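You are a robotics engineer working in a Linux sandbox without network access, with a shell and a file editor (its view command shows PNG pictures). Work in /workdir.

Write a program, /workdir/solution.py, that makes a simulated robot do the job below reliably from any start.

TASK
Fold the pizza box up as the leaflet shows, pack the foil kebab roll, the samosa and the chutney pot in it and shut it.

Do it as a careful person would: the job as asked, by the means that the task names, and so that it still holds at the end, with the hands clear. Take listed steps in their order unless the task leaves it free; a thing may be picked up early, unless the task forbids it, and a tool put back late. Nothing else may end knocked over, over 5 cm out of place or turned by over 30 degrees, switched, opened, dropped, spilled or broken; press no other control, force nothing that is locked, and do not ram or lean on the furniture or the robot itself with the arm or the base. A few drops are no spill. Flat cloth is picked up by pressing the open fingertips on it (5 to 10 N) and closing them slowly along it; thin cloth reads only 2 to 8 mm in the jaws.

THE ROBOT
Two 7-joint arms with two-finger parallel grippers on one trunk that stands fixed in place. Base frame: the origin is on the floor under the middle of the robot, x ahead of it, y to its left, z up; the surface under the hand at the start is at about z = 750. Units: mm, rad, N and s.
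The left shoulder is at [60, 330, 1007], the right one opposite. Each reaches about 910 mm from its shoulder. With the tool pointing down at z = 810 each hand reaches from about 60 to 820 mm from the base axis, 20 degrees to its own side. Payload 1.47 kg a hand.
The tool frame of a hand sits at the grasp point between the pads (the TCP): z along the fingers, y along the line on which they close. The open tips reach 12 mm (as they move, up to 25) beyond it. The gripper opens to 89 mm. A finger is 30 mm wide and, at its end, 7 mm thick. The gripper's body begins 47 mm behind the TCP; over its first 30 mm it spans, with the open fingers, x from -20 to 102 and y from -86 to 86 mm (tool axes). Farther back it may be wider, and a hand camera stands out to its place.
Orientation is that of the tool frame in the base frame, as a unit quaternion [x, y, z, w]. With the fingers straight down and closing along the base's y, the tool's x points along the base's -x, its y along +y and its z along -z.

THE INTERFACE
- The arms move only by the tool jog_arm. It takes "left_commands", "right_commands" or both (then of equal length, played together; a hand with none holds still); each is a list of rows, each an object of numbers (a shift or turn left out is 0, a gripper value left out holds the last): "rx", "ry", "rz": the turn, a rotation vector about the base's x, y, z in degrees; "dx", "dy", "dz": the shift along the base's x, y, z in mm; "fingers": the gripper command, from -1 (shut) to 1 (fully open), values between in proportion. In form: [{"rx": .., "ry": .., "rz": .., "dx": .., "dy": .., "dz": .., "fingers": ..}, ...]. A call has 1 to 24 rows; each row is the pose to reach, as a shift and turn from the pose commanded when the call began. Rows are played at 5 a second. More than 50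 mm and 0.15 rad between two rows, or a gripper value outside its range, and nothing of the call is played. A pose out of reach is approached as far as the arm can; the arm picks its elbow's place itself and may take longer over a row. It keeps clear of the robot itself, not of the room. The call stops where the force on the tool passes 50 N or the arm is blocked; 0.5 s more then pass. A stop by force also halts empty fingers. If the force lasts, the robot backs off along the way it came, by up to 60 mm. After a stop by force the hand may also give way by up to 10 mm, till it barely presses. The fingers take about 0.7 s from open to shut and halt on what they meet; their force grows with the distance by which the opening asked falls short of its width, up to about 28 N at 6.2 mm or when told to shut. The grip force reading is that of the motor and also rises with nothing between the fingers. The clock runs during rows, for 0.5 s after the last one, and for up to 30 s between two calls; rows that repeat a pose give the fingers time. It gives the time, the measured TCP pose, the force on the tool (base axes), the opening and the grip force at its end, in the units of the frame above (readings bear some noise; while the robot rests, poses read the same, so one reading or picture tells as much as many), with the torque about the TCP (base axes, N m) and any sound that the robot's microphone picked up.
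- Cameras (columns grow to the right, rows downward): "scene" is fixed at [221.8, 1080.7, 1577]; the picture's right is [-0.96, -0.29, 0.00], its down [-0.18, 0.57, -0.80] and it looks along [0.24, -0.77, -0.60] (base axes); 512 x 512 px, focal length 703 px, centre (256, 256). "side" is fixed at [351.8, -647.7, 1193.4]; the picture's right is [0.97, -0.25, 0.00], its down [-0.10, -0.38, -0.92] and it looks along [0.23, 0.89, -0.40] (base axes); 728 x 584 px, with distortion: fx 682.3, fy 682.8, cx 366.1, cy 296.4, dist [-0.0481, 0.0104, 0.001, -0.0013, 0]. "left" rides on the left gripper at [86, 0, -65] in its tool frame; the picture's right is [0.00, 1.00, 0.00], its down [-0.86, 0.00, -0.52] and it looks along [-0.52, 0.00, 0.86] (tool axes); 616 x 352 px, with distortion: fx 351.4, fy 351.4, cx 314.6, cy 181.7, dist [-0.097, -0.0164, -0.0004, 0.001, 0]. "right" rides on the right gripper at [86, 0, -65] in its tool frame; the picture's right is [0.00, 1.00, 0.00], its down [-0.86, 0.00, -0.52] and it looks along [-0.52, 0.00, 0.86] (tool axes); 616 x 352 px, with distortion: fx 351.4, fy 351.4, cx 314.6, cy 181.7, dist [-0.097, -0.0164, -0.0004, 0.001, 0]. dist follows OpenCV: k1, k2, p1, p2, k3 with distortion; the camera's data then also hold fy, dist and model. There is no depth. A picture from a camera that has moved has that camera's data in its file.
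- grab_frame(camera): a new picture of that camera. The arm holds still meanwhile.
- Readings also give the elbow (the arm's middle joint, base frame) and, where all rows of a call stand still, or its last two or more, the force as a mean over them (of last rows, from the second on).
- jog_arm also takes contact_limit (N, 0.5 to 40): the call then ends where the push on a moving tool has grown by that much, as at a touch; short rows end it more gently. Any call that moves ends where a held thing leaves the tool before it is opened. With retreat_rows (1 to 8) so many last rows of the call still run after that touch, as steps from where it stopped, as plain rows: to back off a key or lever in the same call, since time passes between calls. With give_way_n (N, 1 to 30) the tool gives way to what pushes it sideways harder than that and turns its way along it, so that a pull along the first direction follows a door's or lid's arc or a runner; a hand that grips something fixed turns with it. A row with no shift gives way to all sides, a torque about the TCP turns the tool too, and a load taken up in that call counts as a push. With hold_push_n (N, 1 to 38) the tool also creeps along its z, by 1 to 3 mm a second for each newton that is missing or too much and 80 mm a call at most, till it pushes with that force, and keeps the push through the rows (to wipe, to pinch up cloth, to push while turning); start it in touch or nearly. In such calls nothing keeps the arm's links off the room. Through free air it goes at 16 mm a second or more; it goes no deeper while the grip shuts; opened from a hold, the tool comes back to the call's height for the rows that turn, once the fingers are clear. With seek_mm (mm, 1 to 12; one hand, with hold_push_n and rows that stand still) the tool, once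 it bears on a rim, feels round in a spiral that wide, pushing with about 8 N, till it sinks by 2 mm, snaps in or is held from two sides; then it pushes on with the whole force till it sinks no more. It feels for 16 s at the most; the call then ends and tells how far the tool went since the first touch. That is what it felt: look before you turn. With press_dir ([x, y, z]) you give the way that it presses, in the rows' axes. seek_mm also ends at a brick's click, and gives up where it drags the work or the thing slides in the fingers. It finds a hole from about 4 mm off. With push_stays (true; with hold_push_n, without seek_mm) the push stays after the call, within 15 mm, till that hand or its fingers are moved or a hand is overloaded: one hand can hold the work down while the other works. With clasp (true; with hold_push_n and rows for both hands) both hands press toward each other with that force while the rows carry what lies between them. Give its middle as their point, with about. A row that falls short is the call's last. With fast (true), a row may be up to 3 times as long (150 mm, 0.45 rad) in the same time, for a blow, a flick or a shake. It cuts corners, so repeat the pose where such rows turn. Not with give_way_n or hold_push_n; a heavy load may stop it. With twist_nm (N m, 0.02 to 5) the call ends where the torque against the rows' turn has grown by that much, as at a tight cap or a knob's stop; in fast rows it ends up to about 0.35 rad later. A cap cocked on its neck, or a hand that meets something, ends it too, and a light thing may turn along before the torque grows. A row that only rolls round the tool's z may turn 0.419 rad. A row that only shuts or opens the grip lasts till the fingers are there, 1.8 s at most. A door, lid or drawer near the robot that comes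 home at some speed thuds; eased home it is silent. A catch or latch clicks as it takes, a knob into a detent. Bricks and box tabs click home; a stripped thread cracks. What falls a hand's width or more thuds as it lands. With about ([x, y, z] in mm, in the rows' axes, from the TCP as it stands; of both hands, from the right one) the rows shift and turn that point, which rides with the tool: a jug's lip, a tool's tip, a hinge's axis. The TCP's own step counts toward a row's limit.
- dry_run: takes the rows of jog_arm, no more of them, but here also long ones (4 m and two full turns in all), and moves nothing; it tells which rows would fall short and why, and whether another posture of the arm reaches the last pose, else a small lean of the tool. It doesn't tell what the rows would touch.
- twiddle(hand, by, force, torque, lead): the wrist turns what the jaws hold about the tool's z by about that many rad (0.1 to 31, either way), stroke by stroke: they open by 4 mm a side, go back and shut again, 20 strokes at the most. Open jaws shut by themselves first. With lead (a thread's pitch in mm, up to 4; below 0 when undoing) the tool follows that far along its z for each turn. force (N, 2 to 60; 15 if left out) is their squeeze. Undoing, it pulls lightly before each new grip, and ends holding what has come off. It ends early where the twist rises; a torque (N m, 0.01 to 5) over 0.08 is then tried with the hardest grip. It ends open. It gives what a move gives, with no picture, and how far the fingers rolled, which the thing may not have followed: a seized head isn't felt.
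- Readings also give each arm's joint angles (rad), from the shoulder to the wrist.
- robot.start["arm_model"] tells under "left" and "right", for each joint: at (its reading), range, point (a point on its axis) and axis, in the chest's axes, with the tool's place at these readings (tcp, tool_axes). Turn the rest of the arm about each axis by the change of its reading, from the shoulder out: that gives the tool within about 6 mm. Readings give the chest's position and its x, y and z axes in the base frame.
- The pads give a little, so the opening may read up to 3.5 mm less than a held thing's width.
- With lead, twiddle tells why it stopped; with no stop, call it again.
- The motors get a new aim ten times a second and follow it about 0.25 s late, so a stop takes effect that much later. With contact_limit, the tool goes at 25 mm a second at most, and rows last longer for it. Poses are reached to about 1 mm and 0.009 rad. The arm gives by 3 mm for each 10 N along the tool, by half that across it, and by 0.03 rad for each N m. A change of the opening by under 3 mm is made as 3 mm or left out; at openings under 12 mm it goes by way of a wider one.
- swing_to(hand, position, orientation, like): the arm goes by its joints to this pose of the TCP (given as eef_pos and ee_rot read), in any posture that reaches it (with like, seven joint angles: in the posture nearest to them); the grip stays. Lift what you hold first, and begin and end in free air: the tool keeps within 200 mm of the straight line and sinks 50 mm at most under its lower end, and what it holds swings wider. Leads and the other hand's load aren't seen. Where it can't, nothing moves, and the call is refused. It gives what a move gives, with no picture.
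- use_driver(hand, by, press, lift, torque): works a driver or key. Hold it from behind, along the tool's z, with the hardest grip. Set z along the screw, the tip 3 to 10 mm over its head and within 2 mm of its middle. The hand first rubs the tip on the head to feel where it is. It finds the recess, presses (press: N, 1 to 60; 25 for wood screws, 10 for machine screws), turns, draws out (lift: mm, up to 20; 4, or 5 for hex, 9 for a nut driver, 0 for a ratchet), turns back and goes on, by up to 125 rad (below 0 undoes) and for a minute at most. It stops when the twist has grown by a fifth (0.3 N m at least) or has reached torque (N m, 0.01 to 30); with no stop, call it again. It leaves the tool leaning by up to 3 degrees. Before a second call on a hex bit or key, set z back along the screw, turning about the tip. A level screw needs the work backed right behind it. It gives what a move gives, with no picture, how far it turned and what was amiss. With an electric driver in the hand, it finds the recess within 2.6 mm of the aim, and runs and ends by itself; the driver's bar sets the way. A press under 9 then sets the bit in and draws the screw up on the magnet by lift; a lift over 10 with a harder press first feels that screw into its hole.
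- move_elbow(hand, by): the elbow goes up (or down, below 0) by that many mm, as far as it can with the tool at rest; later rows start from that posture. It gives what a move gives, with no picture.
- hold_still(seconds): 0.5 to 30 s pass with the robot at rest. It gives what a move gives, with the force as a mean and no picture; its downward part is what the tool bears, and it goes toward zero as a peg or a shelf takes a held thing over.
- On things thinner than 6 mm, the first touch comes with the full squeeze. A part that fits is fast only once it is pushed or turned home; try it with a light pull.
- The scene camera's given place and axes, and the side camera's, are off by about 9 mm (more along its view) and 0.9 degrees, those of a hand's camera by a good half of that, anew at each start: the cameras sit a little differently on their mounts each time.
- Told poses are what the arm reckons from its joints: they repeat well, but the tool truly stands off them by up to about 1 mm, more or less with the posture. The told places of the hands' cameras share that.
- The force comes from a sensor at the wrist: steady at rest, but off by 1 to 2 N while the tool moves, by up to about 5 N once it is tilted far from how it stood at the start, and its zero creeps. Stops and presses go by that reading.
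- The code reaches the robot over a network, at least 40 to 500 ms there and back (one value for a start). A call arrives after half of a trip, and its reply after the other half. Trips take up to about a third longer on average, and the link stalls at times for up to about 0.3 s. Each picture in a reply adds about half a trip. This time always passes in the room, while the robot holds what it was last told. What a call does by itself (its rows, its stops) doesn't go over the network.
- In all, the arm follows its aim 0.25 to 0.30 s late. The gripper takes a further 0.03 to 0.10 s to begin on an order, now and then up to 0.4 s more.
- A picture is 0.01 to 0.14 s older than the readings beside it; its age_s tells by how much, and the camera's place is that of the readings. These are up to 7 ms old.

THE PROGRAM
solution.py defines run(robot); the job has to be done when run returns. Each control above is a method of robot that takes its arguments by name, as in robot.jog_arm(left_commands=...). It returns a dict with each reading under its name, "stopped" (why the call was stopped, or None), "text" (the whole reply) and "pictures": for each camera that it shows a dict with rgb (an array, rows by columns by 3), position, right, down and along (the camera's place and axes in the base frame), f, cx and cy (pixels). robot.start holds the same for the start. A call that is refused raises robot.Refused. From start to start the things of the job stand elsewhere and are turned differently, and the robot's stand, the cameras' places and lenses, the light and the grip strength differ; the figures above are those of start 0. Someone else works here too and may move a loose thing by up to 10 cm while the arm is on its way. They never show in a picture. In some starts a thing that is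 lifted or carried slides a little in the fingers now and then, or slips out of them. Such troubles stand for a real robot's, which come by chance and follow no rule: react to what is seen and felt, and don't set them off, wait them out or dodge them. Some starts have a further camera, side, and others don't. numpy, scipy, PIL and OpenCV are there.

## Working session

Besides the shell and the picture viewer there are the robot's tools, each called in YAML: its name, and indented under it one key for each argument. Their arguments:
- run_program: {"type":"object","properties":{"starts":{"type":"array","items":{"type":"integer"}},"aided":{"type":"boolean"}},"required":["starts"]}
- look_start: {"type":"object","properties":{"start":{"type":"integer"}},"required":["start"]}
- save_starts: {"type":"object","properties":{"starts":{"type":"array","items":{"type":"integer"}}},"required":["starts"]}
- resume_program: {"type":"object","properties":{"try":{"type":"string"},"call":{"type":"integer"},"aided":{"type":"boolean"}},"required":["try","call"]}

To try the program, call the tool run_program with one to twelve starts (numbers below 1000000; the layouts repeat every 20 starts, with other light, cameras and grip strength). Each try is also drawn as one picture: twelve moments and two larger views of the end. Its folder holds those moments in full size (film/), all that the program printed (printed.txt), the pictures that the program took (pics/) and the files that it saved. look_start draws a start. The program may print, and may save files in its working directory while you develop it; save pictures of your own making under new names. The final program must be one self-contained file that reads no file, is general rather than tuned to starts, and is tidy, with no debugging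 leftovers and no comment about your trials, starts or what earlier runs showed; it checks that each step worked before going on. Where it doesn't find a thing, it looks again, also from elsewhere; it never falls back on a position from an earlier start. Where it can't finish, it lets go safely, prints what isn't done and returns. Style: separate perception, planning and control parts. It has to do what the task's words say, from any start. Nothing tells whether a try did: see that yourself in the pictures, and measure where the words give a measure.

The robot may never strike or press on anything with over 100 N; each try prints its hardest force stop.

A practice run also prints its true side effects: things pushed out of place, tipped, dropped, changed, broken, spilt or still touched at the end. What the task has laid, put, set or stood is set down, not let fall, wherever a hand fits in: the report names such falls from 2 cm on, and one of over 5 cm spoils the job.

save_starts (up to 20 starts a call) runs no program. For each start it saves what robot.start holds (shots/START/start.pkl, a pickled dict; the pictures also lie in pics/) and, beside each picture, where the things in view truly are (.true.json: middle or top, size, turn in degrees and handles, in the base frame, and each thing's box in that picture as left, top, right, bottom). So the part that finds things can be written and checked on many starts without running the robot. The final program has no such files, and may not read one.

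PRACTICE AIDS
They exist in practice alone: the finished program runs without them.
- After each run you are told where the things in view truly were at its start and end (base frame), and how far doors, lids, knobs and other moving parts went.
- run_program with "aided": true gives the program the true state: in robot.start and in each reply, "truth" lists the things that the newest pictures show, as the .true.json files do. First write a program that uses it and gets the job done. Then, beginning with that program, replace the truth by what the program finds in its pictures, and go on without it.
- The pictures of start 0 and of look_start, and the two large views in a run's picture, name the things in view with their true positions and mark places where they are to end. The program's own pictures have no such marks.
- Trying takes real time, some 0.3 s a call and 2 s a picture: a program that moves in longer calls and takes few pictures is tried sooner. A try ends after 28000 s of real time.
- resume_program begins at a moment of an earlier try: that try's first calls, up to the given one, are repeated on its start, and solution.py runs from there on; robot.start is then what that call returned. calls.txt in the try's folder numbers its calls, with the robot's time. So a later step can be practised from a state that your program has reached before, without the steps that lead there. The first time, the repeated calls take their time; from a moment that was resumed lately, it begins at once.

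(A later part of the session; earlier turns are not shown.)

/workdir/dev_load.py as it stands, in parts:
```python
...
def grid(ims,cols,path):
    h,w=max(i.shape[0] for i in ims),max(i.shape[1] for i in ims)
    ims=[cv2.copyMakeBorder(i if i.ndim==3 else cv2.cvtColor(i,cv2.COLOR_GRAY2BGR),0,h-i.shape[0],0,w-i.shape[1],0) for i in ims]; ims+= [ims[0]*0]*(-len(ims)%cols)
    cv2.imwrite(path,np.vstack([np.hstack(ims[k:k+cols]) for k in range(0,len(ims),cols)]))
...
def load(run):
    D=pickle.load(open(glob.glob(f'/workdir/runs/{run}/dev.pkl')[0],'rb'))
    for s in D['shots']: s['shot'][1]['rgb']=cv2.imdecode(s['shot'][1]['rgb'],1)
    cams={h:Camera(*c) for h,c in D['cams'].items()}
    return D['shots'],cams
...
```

```bash
cd /workdir && grep -A34 'STEP pack the foil' runs/059_start5/log.txt | sed 's/\[\[.*\]//' | cut -c1-150; grep -h FOOD runs/059_start*/log.txt | cut -c1-110
```

```text
STEP pack the foil kebab roll call 447 cpu 18
  # 448 827.4 jog_ r [491.4  41.8 939.8] F[-0.6  0.7 -0.3] g0.0/20.1 
  # 449 829.8 swin r [ 330.1 -270.1 1080. ] F[-0.1  0.5  0.2] g0.0/20.1 
  # 450 831.5 swin l [420.5  10.5 943.8] F[ 0.3  0.4 -0.6] g0.0/21.6 
FIT 55 q=0.92 err 1.2 -0.7 -0.1 rlw=52/50.6 lf=96/99.4 llw=48/44.9 bw=27/27.2 l=-2/-0.8
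  # 452 833.0 jog_ l [420.8  10.2 944.3] F[ 0.3  0.  -0.2] g35.9/0.1 
  # 453 834.4 jog_ l [423.2   7.  884.5] F[ 0.  -0.1 -0.2] g35.9/0.0 
  # 454 838.8 jog_ l [423.2   7.1 794.7] F[-0.2  0.1  0. ] g35.9/0.1 
  # 455 840.1 jog_ l [423.1   7.3 794.7] F[-0.2  0.1 -0.1] g2.7/24.9 
  # 456 843.1 jog_ l [423.2  71.  794.7] F[-0.4 -0.4 -0.4] g2.7/24.6 
  # 457 844.2 jog_ l [423.2  71.1 794.6] F[-0.3  0.  -0.3] g30.0/0.0 
  # 458 845.8 jog_ l [422.5  70.6 943.9] F[-0.3 -0.1 -0.9] g30.0/0.1 
  # 459 846.9 jog_ l [422.8  70.2 944.3] F[ 0.  -0.2 -0.2] g0.0/22.3 
FIT 56 q=0.87 err 0.7 -1.9 0.3 rlw=51/50.6 lf=96/99.4 llw=48/44.9 bw=27/27.1 l=-1/-0.8
  # 461 852.1 swin l [770.6  20.9 933.7] F[ 0.2 -0.1  0. ] g0.0/22.8 
FOOD 57 foil kebab roll s=0.68 [799.5   7. ] 99 ([801.0, 7.0, 764.0], -83.0, 0)
  # 463 854.8 jog_ l [770.6  19.9 839. ] F[-0.3  0.   0. ] g56.1/0.0 
FOOD 58 foil kebab roll s=0.48 [797.5   0.5] 104 ([801.0, 7.0, 764.0], -83.0, 0)
  # 465 857.1 jog_ l [770.6  20.  838.9] F[-0.1 -0.1  0. ] g56.1/0.0 
  # 466 860.1 jog_ l [790.5  10.3 788.2] F[-0.3 -0.1 -0.1] g56.1/0.1 
  # 467 861.2 jog_ l [791.2  10.7 788.4] F[-0.1  0.1  0.3] g42.4/0.2 
  # 468 862.3 jog_ l [791.2  10.7 788.5] F[-0.4  0.   0.1] g42.0/0.1 
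  # 469 863.6 jog_ l [791.3  10.9 789.2] F[ 0.1 -0.1  1.4] g37.6/1.6 
  # 470 865.1 jog_ l [791.1  11.  788.4] F[-0.1 -0.1 -0.4] g40.7/0.4 
  # 471 866.2 jog_ l [791.6  10.6 789.5] F[ 0.6 -0.2  1.8] g36.8/1.9 
  # 472 867.7 jog_ l [791.6  10.5 788.5] F[-0.2  0.   0.4] g39.7/0.3 
  # 473 868.8 jog_ l [791.7  10.5 789.5] F[-0.4  0.   1.7] g35.7/2.5 
  # 474 869.8 jog_ l [791.6  10.3 788.3] F[-0.2 -0.1 -0.2] g38.9/0.6 
  # 475 871.0 jog_ l [791.5  10.7 789.9] F[-0.1 -0.1  2.6] g34.0/3.4 
  # 476 872.1 jog_ l [785.8  13.7 824. ] F[ 0.  0. -1.] g33.2/1.6  stopped in row 3 (left hand): the held thing left the tool; the commanded pose is n
SETBACK stopped in row 3 (left hand): the held thing left the tool; the commanded pose is now the measured one line [1825, 1670, 1430, 1048, 1045, 102
  # 477 873.3 jog_ l [785.8  13.7 824.2] F[-0.1 -0.1 -0.5] g47.2/0.2 
  # 478 874.8 jog_ l [785.4  13.3 940.3] F[0.  0.  0.3] g47.2/0.0 
  # 479 877.9 swin l [ 330.2  329.7 1079.9] F[ 0.  -0.3 -0.1] g47.2/0.0 
  # 480 879.3 jog_ l [ 330.4  329.7 1079.9] F[ 0.  -0.2 -0.2] g0.0/20.1 r [ 330.3 -270.  1080.1] F[-0.3  0.2 -0.1] g0.0/19.8 
FOOD 7 foil kebab roll s=0.59 [726.5 146.5] 86 ([725.0, 146.0, 764.0], -95.0, 0)
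FOOD 7 samosa s=0.80 [686.5 259. ] 105 ([682.0, 258.0, 764.0], 103.0, 0)
FOOD 7 chutney pot s=0.82 [719.  -88.5] 0 ([718.0, -86.0, 764.0], -30.0, 0)
FOOD 15 foil kebab roll s=0.66 [726.5 144. ] 86 ([725.0, 146.0, 764.0], -95.0, 0)
FOOD 15 samosa s=0.84 [686.5 259. ] 105 ([682.0, 258.0, 764.0], 103.0, 0)
FOOD 15 chutney pot s=0.87 [719.  -88.5] 0 ([718.0, -86.0, 764.0], -30.0, 0)
FOOD 57 foil kebab roll s=0.79 [723.5 147.5] 81 ([725.0, 146.0, 764.0], -95.0, 0)
FOOD 58 foil kebab roll s=0.72 [724.5 144. ] 83 ([725.0, 146.0, 764.0], -95.0, 0)
FOOD 59 foil kebab roll s=0.63 [501.4  40.4] 90 ([504.0, 46.0, 767.0], -89.0, 0)
FOOD 60 samosa s=0.89 [688.2 258. ] 106 ([682.0, 258.0, 764.0], 103.0, 0)
FOOD 61 samosa s=0.96 [686.2 259. ] 104 ([682.0, 258.0, 764.0], 103.0, 0)
FOOD 62 samosa s=0.96 [439.1  70.8] 115 ([434.0, 69.0, 767.0], 117.0, 0)
FOOD 63 chutney pot s=0.99 [718. -86.] 0 ([718.0, -86.0, 764.0], -30.0, 0)
FOOD 64 chutney pot s=0.95 [719.  -86.5] 0 ([718.0, -86.0, 764.0], -30.0, 0)
FOOD 65 chutney pot s=0.99 [428.5   2.8] 0 ([428.0, 3.0, 767.0], 3.0, 0)
FOOD 71 foil kebab roll s=0.60 [501.5  46.5] 90 ([504.0, 46.0, 767.0], -89.0, 0)
FOOD 71 samosa s=0.86 [439.  69.] 0 ([434.0, 69.0, 767.0], 117.0, 0)
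FOOD 71 chutney pot s=0.80 [429.    1.5] 0 ([428.0, 3.0, 767.0], 3.0, 0)
FOOD 7 foil kebab roll s=0.56 [611.5  -3.5] 82 ([610.0, -5.0, 764.0], -96.0, 0)
FOOD 7 samosa s=0.82 [551.5 296.5] 11 ([550.0, 303.0, 764.0], 11.0, 0)
FOOD 7 chutney pot s=0.73 [ 626.5 -111. ] 0 ([626.0, -111.0, 764.0], -73.0, 0)
FOOD 51 foil kebab roll s=0.79 [608.5  -9.5] 86 ([610.0, -5.0, 764.0], -96.0, 0)
FOOD 52 foil kebab roll s=0.61 [608.  -1.] 83 ([610.0, -5.0, 764.0], -96.0, 0)
FOOD 53 foil kebab roll s=0.67 [402.9  -9.3] 97 ([406.0, -10.0, 767.0], -82.0, 0)
FOOD 54 samosa s=0.89 [552.9 297.9] 9 ([551.0, 304.0, 764.0], 10.0, 0)
FOOD 55 samosa s=0.96 [553.3 298.2] 9 ([551.0, 304.0, 764.0], 10.0, 0)
FOOD 56 samosa s=0.98 [321.8   2.2] 65 ([326.0, 6.0, 767.0], -54.0, 0)
FOOD 57 chutney pot s=0.98 [ 626. -111.] 0 ([626.0, -111.0, 764.0], -73.0, 0)
FOOD 58 chutney pot s=0.90 [ 627.  -111.5] 0 ([626.0, -111.0, 764.0], -73.0, 0)
FOOD 59 chutney pot s=0.98 [344.6 -65.7] 0 ([342.0, -65.0, 767.0], -82.0, 0)
FOOD 65 foil kebab roll s=0.61 [399.   -8.5] 98 ([401.0, -10.0, 767.0], -79.0, 0)
FOOD 65 samosa s=0.81 [319.   4.] 68 ([326.0, 6.0, 767.0], -54.0, 0)
FOOD 65 chutney pot s=0.80 [341.5 -63.5] 0 ([342.0, -65.0, 767.0], -82.0, 0)
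FOOD 7 foil kebab roll s=0.51 [ 371.5 -421. ] 8 ([678.0, -57.0, 764.0], -90.0, 0)
FOOD 7 samosa s=0.78 [639. 129.] 45 ([635.0, 132.0, 764.0], 44.0, 0)
FOOD 7 chutney pot s=0.74 [ 671.5 -293.5] 0 ([671.0, -293.0, 764.0], 99.0, 0)
FOOD 49 foil kebab roll s=0.72 [676.5 -55.5] 88 ([678.0, -57.0, 764.0], -90.0, 0)
FOOD 50 foil kebab roll s=0.56 [670.  -51.5] 97 ([678.0, -57.0, 764.0], -90.0, 0)
FOOD 56 foil kebab roll s=0.59 [676.5 -56. ] 90 ([677.0, -57.0, 764.0], -90.0, 0)
FOOD 56 samosa s=0.81 [641.5 129. ] 45 ([635.0, 132.0, 764.0], 44.0, 0)
FOOD 56 chutney pot s=0.74 [ 671.5 -293.5] 0 ([671.0, -293.0, 764.0], 99.0, 0)
FOOD 57 foil kebab roll s=0.76 [675.5 -54. ] 88 ([677.0, -57.0, 764.0], -90.0, 0)
FOOD 58 foil kebab roll s=0.58 [669. -53.] 97 ([677.0, -57.0, 764.0], -90.0, 0)
FOOD 59 foil kebab roll s=0.61 [450.8  -9.1] 90 ([451.0, -9.0, 767.0], -82.0, 0)
FOOD 60 samosa s=0.92 [636.5 127.5] 45 ([635.0, 132.0, 764.0], 44.0, 0)
FOOD 61 samosa s=0.97 [637.5 127. ] 45 ([635.0, 132.0, 764.0], 44.0, 0)
FOOD 67 foil kebab roll s=0.68 [449.   -8.5] 90 ([451.0, -9.0, 767.0], -82.0, 0)
FOOD 67 samosa s=0.81 [639. 129.] 45 ([635.0, 133.0, 764.0], 44.0, 0)
FOOD 67 chutney pot s=0.75 [ 671.5 -293.5] 0 ([671.0, -293.0, 764.0], 99.0, 0)
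FOOD 68 samosa s=0.91 [636.5 128.5] 45 ([635.0, 133.0, 764.0], 44.0, 0)
FOOD 69 samosa s=0.98 [637.5 128. ] 45 ([635.0, 133.0, 764.0], 44.0, 0)
FOOD 7 foil kebab roll s=0.50 [799.    6.5] 98 ([801.0, 7.0, 764.0], -83.0, 0)
FOOD 7 samosa s=0.82 [791.5 149. ] 30 ([788.0, 146.0, 764.0], 152.0, 0)
FOOD 7 chutney pot s=0.81 [ 664.  -123.5] 0 ([665.0, -122.0, 764.0], -65.0, 0)
FOOD 57 foil kebab roll s=0.68 [799.5   7. ] 99 ([801.0, 7.0, 764.0], -83.0, 0)
FOOD 58 foil kebab roll s=0.48 [797.5   0.5] 104 ([801.0, 7.0, 764.0], -83.0, 0)
FOOD 64 foil kebab roll s=0.60 [794.   16.5] 105 ([797.0, 17.0, 764.0], -73.0, 0)
FOOD 64 samosa s=0.84 [791.5 149. ] 30 ([788.0, 146.0, 764.0], 152.0, 0)
FOOD 64 chutney pot s=0.84 [ 666.5 -123.5] 0 ([665.0, -122.0, 764.0], -65.0, 0)
FOOD 65 foil kebab roll s=0.76 [795.5  14. ] 101 ([797.0, 17.0, 764.0], -73.0, 0)
FOOD 66 foil kebab roll s=0.62 [793.5  16.5] 97 ([797.0, 17.0, 764.0], -73.0, 0)
```

```bash
cd /workdir && python3 - <<'E'
from dev_load import *
import json
for n in ('foil kebab roll','samosa','chutney pot'):
    print(n,{tuple(t['size']) for f in glob.glob('shots/*/pics/*.true.json') for t in (lambda j:j['things'] if isinstance(j,dict) else j)(json.load(open(f))) if t['name']==n})
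ims=[]
for run,idx in (('059_start14',(49,50,59)),('059_start5',(57,58,66)),('059_start1',(51,52,53))):
    S,cams=load(run)
    for i in idx: ims.append(cv2.resize(S[i]['shot'][1]['rgb'][...,::-1],None,fx=.8,fy=.8))
grid(ims,3,'v/a.png')
E
```

```text
foil kebab roll {(105.0, 36.0, 28.0)}
samosa {(55.0, 49.0, 29.0)}
chutney pot {(51.0, 51.0, 29.0)}
```

View /workdir/v/a.png

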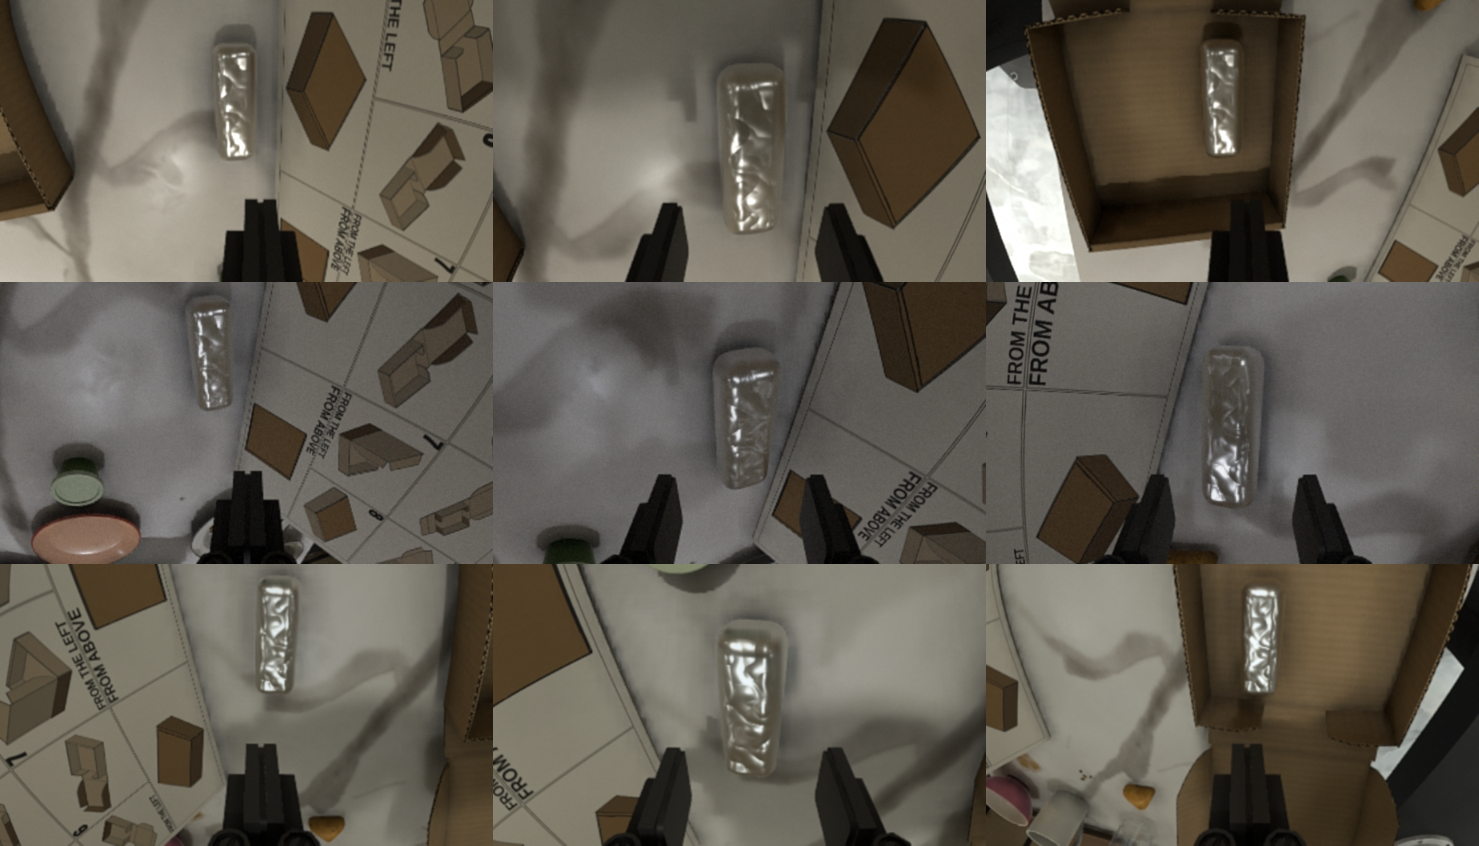

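```bash
cd /workdir && wc -l src/*.py && cat src/10_geometry.py src/20_models.py
```

```text
   86 src/10_geometry.py
  227 src/20_models.py
  245 src/30_perception.py
  133 src/35_table.py
  253 src/40_planning.py
  174 src/50_control.py
   90 src/52_watch.py
  236 src/55_skills.py
  313 src/60_job.py
 1757 total
"""Fold a pizza box from its flat blank, pack three foods in it and shut it.

Parts, in order: geometry, models (box, gripper, arms), perception, planning, control, the job.
Lengths are in mm, forces in N and angles in degrees, but for the arms' joints (rad).
"""
import itertools
from contextlib import suppress
from dataclasses import dataclass, field, replace
from functools import partial

import cv2
import numpy as np
from scipy import ndimage
from scipy.spatial import cKDTree
from scipy.spatial.transform import Rotation

# ======================================================================================
# Geometry
# ======================================================================================

TABLE = 750.0
X, Y, UP = np.eye(3)
HANDS = ("left", "right")
SIDE = {"left": 1, "right": -1}
OTHER = {"left": "right", "right": "left"}


class Setback(Exception):
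    """A step did not go as it should."""


def vec(*values):
    return np.array(values, float)


def norm(v):
    return float(np.linalg.norm(v))


def unit(v):
    return np.asarray(v, float) / norm(v)


def sin(degrees):
    return np.sin(np.radians(degrees))


def cos(degrees):
    return np.cos(np.radians(degrees))


def bearing(x, y):
    return float(np.degrees(np.arctan2(y, x)))


def wrap(degrees, period=360):
    return (degrees + period / 2) % period - period / 2


def turn(axis, degrees):
    return Rotation.from_rotvec(unit(axis) * degrees, degrees=True).as_matrix()


def turn_between(first, second):
    """The rotation vector (rad) that takes the first axes into the second."""
    return Rotation.from_matrix(second @ first.T).as_rotvec()


def along_outline(corners, spacing):
    """Evenly spread points on a closed, anticlockwise outline, and its outward normals there."""
    points, normals = [], []
    for a, b in zip(corners, np.roll(corners, -1, 0)):
        count = max(1, round(norm(b - a) / spacing))
        points += [a + (b - a) * (i + 0.5) / count for i in range(count)]
        normals += [np.cross(unit(b - a), UP)] * count
    return np.array(points), np.array(normals)


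def inside(corners, points):
    """Which of the points lie within a polygon (even-odd rule, first two coordinates)."""
    x, y = points[..., 0, None], points[..., 1, None]
    a, b = corners, np.roll(corners, -1, 0)
    spans = (a[:, 1] > y) != (b[:, 1] > y)
    left_of = ((b[:, 0] - a[:, 0]) * (y - a[:, 1]) > (b[:, 1] - a[:, 1]) * (x - a[:, 0]))
    return (spans & (left_of == (b[:, 1] > a[:, 1]))).sum(-1) % 2 == 1


# ======================================================================================
# Models
# ======================================================================================
# The box's own frame has its origin on the table under the middle of the base, x toward
# the right side and y toward the lid.

CARD = 3.0
SIDE_HINGE, END_HINGE, WALL = 91.5, 96.5, 53.0
EAR_HINGE, LID_HINGE, WING_HINGE, FLAP_HINGE = 93.3, 149.2, 87.0, 332.3


class Panel:
    """One panel of the blank: its flat outline and the crease on which it hangs."""

    def __init__(self, parent, crease, outward, outline):
        self.parent = parent
        self.crease = vec(*crease, CARD / 2)
        self.outward = vec(*outward, 0)
        corners = np.array([(x, y, CARD / 2) for x, y in outline])
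        anticlockwise = np.cross(corners, np.roll(corners, -1, 0))[:, 2].sum() > 0
        self.corners = corners if anticlockwise else corners[::-1]
        self.length = float(((corners - self.crease) @ self.outward).max())
        self.rim, self.rim_normals = along_outline(self.corners, 5)
        self.outline = np.vstack([np.linspace(a, b, 12, endpoint=False)
                                  for a, b in zip(self.corners, np.roll(self.corners, -1, 0))])
        low, high = corners.min(0) + 3, corners.max(0) - 2
        grid = np.array([(x, y, CARD / 2) for x in np.arange(low[0], high[0], 9)
                         for y in np.arange(low[1], high[1], 9)])
        self.face = grid[inside(corners, grid)]


def make_panels():
    def both(half):
        return half + [(-x, y) for x, y in reversed(half)]

    panels = {
        "base": Panel(None, (0, 0), (0, 1), both([(SIDE_HINGE, -END_HINGE), (SIDE_HINGE, END_HINGE)])),
        "front wall": Panel("base", (0, -END_HINGE), (0, -1), both([(93, -END_HINGE), (93, -150)])),
        "wall top": Panel("front wall", (0, -150), (0, -1), both([(88.5, -150), (88.5, -156.5)])),
        "inner wall": Panel("wall top", (0, -156.5), (0, -1), both(
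            [(88.5, -156.5), (86, -207.5), (68, -207.5), (67, -209.5), (34, -209.5), (33, -207.5)])),
        "back wall": Panel("base", (0, END_HINGE), (0, 1), both([(93, END_HINGE), (93, LID_HINGE)])),
        "lid": Panel("back wall", (0, LID_HINGE), (0, 1), both([(88, LID_HINGE), (88, FLAP_HINGE)])),
        "flap": Panel("lid", (0, FLAP_HINGE), (0, 1), both([(82, FLAP_HINGE), (70, 378)])),
    }
    side = [(SIDE_HINGE, -EAR_HINGE), (144.5, -EAR_HINGE), (144.5, EAR_HINGE), (SIDE_HINGE, EAR_HINGE)]
    ear = [(95, EAR_HINGE), (143, EAR_HINGE), (143, 132), (133, 152), (95, 152)]
    wing = [(WING_HINGE, 155), (98, 159.5), (107.5, 167), (115.2, 175.5), (122.5, 186.5), (132.4, 207),
            (132.4, 309.5), (WING_HINGE, 327)]
    for name, sx in (("left", -1), ("right", 1)):
        panels[f"{name} side"] = Panel("base", (sx * SIDE_HINGE, 0), (sx, 0), [(sx * x, y) for x, y in side])
        panels[f"{name} wing"] = Panel("lid", (sx * WING_HINGE, 260), (sx, 0), [(sx * x, y) for x, y in wing])
        for end, sy in (("front", -1), ("back", 1)):
            panels[f"{name} {end} ear"] = Panel(
                f"{name} side", (sx * 119, sy * EAR_HINGE), (0, sy), [(sx * x, sy * y) for x, y in ear])
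    return panels


PANELS = make_panels()


@dataclass
class Box:
    """Where the box lies and how far each of its creases is folded."""
    x: float = 0.0
    y: float = 0.0
    yaw: float = 0.0
    folds: dict = field(default_factory=dict)

    @property
    def origin(self):
        return vec(self.x, self.y, TABLE)

    @property
    def axes(self):
        return turn(UP, self.yaw)

    def at(self, point):
        """A point of the box's frame in the base frame."""
        return self.origin + np.asarray(point, float) @ self.axes.T

    def local(self, point):
        return (point - self.origin) @ self.axes

    def fold(self, name):
        return self.folds.get(name, 0.0)

    def folded(self, folds):
        return replace(self, folds={**self.folds, **folds})

    def frames(self):
        """For each panel, the rotation and shift that take its flat points into the base frame."""
        frames = {None: (self.axes, self.origin)}
        for name, panel in PANELS.items():
            axes, shift = frames[panel.parent]
            hinge = turn(np.cross(panel.outward, UP), self.fold(name))
            frames[name] = axes @ hinge, shift + axes @ (panel.crease - hinge @ panel.crease)
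        del frames[None]
        return frames

    def points(self, part, names=PANELS):
        """The "corners", "rim" or "face" points of the named panels, in the base frame."""
        frames = self.frames()
        return {name: getattr(PANELS[name], part) @ frames[name][0].T + frames[name][1] for name in names}

    def cloud(self, names=PANELS):
        return np.vstack([*self.points("rim", names).values(), *self.points("face", names).values()])

    def apart(self, other):
        """How far the base's corners lie from those of the box at another place."""
        corners = PANELS["base"].corners
        return float(np.linalg.norm(self.at(corners) - other.at(corners), axis=1).max())


BLADE = 15.0        # half the width of a finger
OPEN = 88.8
CAMERA_PLACE = vec(86, 0, -65)
CAMERA_AXES = np.column_stack([Y, unit([-0.856, 0, -0.517]), unit([-0.517, 0, 0.856])])
BALL = np.array([unit(v) for v in itertools.product((-1, 0, 1), repeat=3) if any(v)])


def tip_reach(gap):
    """How far the fingertips reach beyond the TCP at this opening."""
    return float(np.interp(gap, [0, 21.9, 44.7, 66.9, OPEN], [24.1, 25.1, 23.8, 19.3, 12.1]))


def block(xs, ys, zs):
    return np.array(list(itertools.product(xs, ys, zs)), float)


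def finger_blocks(gap, grow=0.0):
    """The corners, in the tool's frame, of blocks that enclose the fingers and their links."""
    tip, face = tip_reach(gap) + grow, gap / 2 - grow
    parts = [(BLADE, 7, 0, 40), (10, 14, 10, 45), (BLADE + 3, 27, 38, 75), (BLADE + 3, 42, 66, 100)]
    return [block((-wide - grow, wide + grow), (side * face, side * (face + thick + 2 * grow)), (tip - near, tip - far))
            for wide, thick, near, far in parts for side in (-1, 1)]


def hand_points(gap):
    """Points on the fingers, the gripper's body and the camera, in the tool's frame."""
    fingers = [block(*(np.linspace(low, high, 3) for low, high in zip(corners.min(0), corners.max(0))))
               for corners in finger_blocks(gap)]
    body = block(np.linspace(-35, 35, 4), np.linspace(-50, 50, 6), (-47, -80))
    camera = block((55, 75, 92, 110), (-21, 0, 21), (-62, -90))
    return np.vstack([*fingers, body, camera])


def pointing_down(heading, lean=0.0):
    """Tool axes with the camera toward the heading, and the hand leaning that way by lean."""
    return turn(UP, heading) @ turn(Y, lean) @ np.diag([1.0, -1, -1])


def tcp_for(point, axes, gap=0.0, edge=0.0):
    """The TCP that puts the fingertips at the point; edge picks a place across the blade."""
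    return point - axes @ vec(edge, 0, tip_reach(gap))


class Arm:
    """Kinematics of one arm, from the model that the robot gives."""

    SWIVELS = (0.6, 0.9, 0.3, 1.2, 0.0, -0.4)    # third joint: the elbow stands outward by choice
    WEIGHTS = vec(1, 1, 1, 200, 200, 200)

    def __init__(self, hand, start):
        model, chest = start["arm_model"][hand], vec(*start["chest position"])
        self.side = SIDE[hand]
        self.home = vec(*model["at"])
        self.limits = np.array(model["range"])
        self.pivots = np.array(model["point"]) + chest
        self.axes = np.array([unit(axis) for axis in model["axis"]])
        self.tcp = model["tcp"] + chest
        self.tool = Rotation.from_matrix(np.transpose(model["tool_axes"])).as_matrix()
        self.shoulder = self.pivots[0]

    def forward(self, joints):
        """The TCP, the tool's axes, and each joint's place and axis."""
        turns = Rotation.from_rotvec(self.axes * (joints - self.home)[:, None]).as_matrix()
        rotation, shift, places, axes = np.eye(3), np.zeros(3), [], []
        for step, pivot, axis in zip(turns, self.pivots, self.axes):
            places.append(rotation @ pivot + shift)
            axes.append(rotation @ axis)
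            shift, rotation = shift + rotation @ (pivot - step @ pivot), rotation @ step
        return rotation @ self.tcp + shift, rotation @ self.tool, np.array(places), np.array(axes)

    def solve(self, position, tool, swivel):
        """Joints for a tool pose with the third joint at swivel, or None."""
        away = position - self.shoulder
        azimuth = np.arctan2(away[1], away[0])
        joints = vec(-self.side * azimuth - swivel, 0.3, swivel, 1.6, 0, 1.3, 0)
        spin = turn_between(self.forward(joints)[1], tool)
        joints[6] = spin @ self.forward(joints)[3][6]
        for _ in range(40):
            tcp, now, places, axes = self.forward(joints)
            error = self.WEIGHTS * np.r_[position - tcp, turn_between(now, tool)]
            if norm(error) < 0.5:
                joints[6] = wrap(joints[6], 2 * np.pi)
                return joints
            jacobian = self.WEIGHTS[:, None] * np.vstack([np.cross(axes, tcp - places).T, axes.T])
            jacobian[:, 2] = 0
            change = jacobian.T @ np.linalg.solve(jacobian @ jacobian.T + 100 * np.eye(6), error)
            joints += change * min(1, 0.3 / np.abs(change).max())
        return None

    def posture(self, position, tool):
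        """Joints for a tool pose that keep clear of the joints' ends, or None."""
        best, most = None, 0.03
        for swivel in self.SWIVELS:
            joints = self.solve(position, tool, swivel)
            if joints is None:
                break
            room = np.minimum(joints - self.limits[:, 0], self.limits[:, 1] - joints).min()
            if room > 0.35:
                return joints
            if room > most:
                best, most = joints, room
        return best

    def spheres(self, joints):
        """Rows of centre and radius of spheres that enclose the arm and its hand."""
        tcp, tool, places, _ = self.forward(joints)
        knots = [*places[[0, 2, 3, 4, 6]], tcp - 85 * tool[:, 2]]
        arm = np.vstack([np.linspace(a, b, 2 + int(norm(b - a) / 30)) for a, b in zip(knots, knots[1:])])
        hand = np.array([(0, 0, 12, 22), (0, 0, -10, 30), (0, 0, -35, 42), (0, 0, -55, 55),
                         (55, 0, -85, 30), (92, 0, -76, 34), (-45, 0, -100, 35)])
        return np.vstack([np.c_[arm, np.full(len(arm), 64)], np.c_[tcp + hand[:, :3] @ tool.T, hand[:, 3]]])
```

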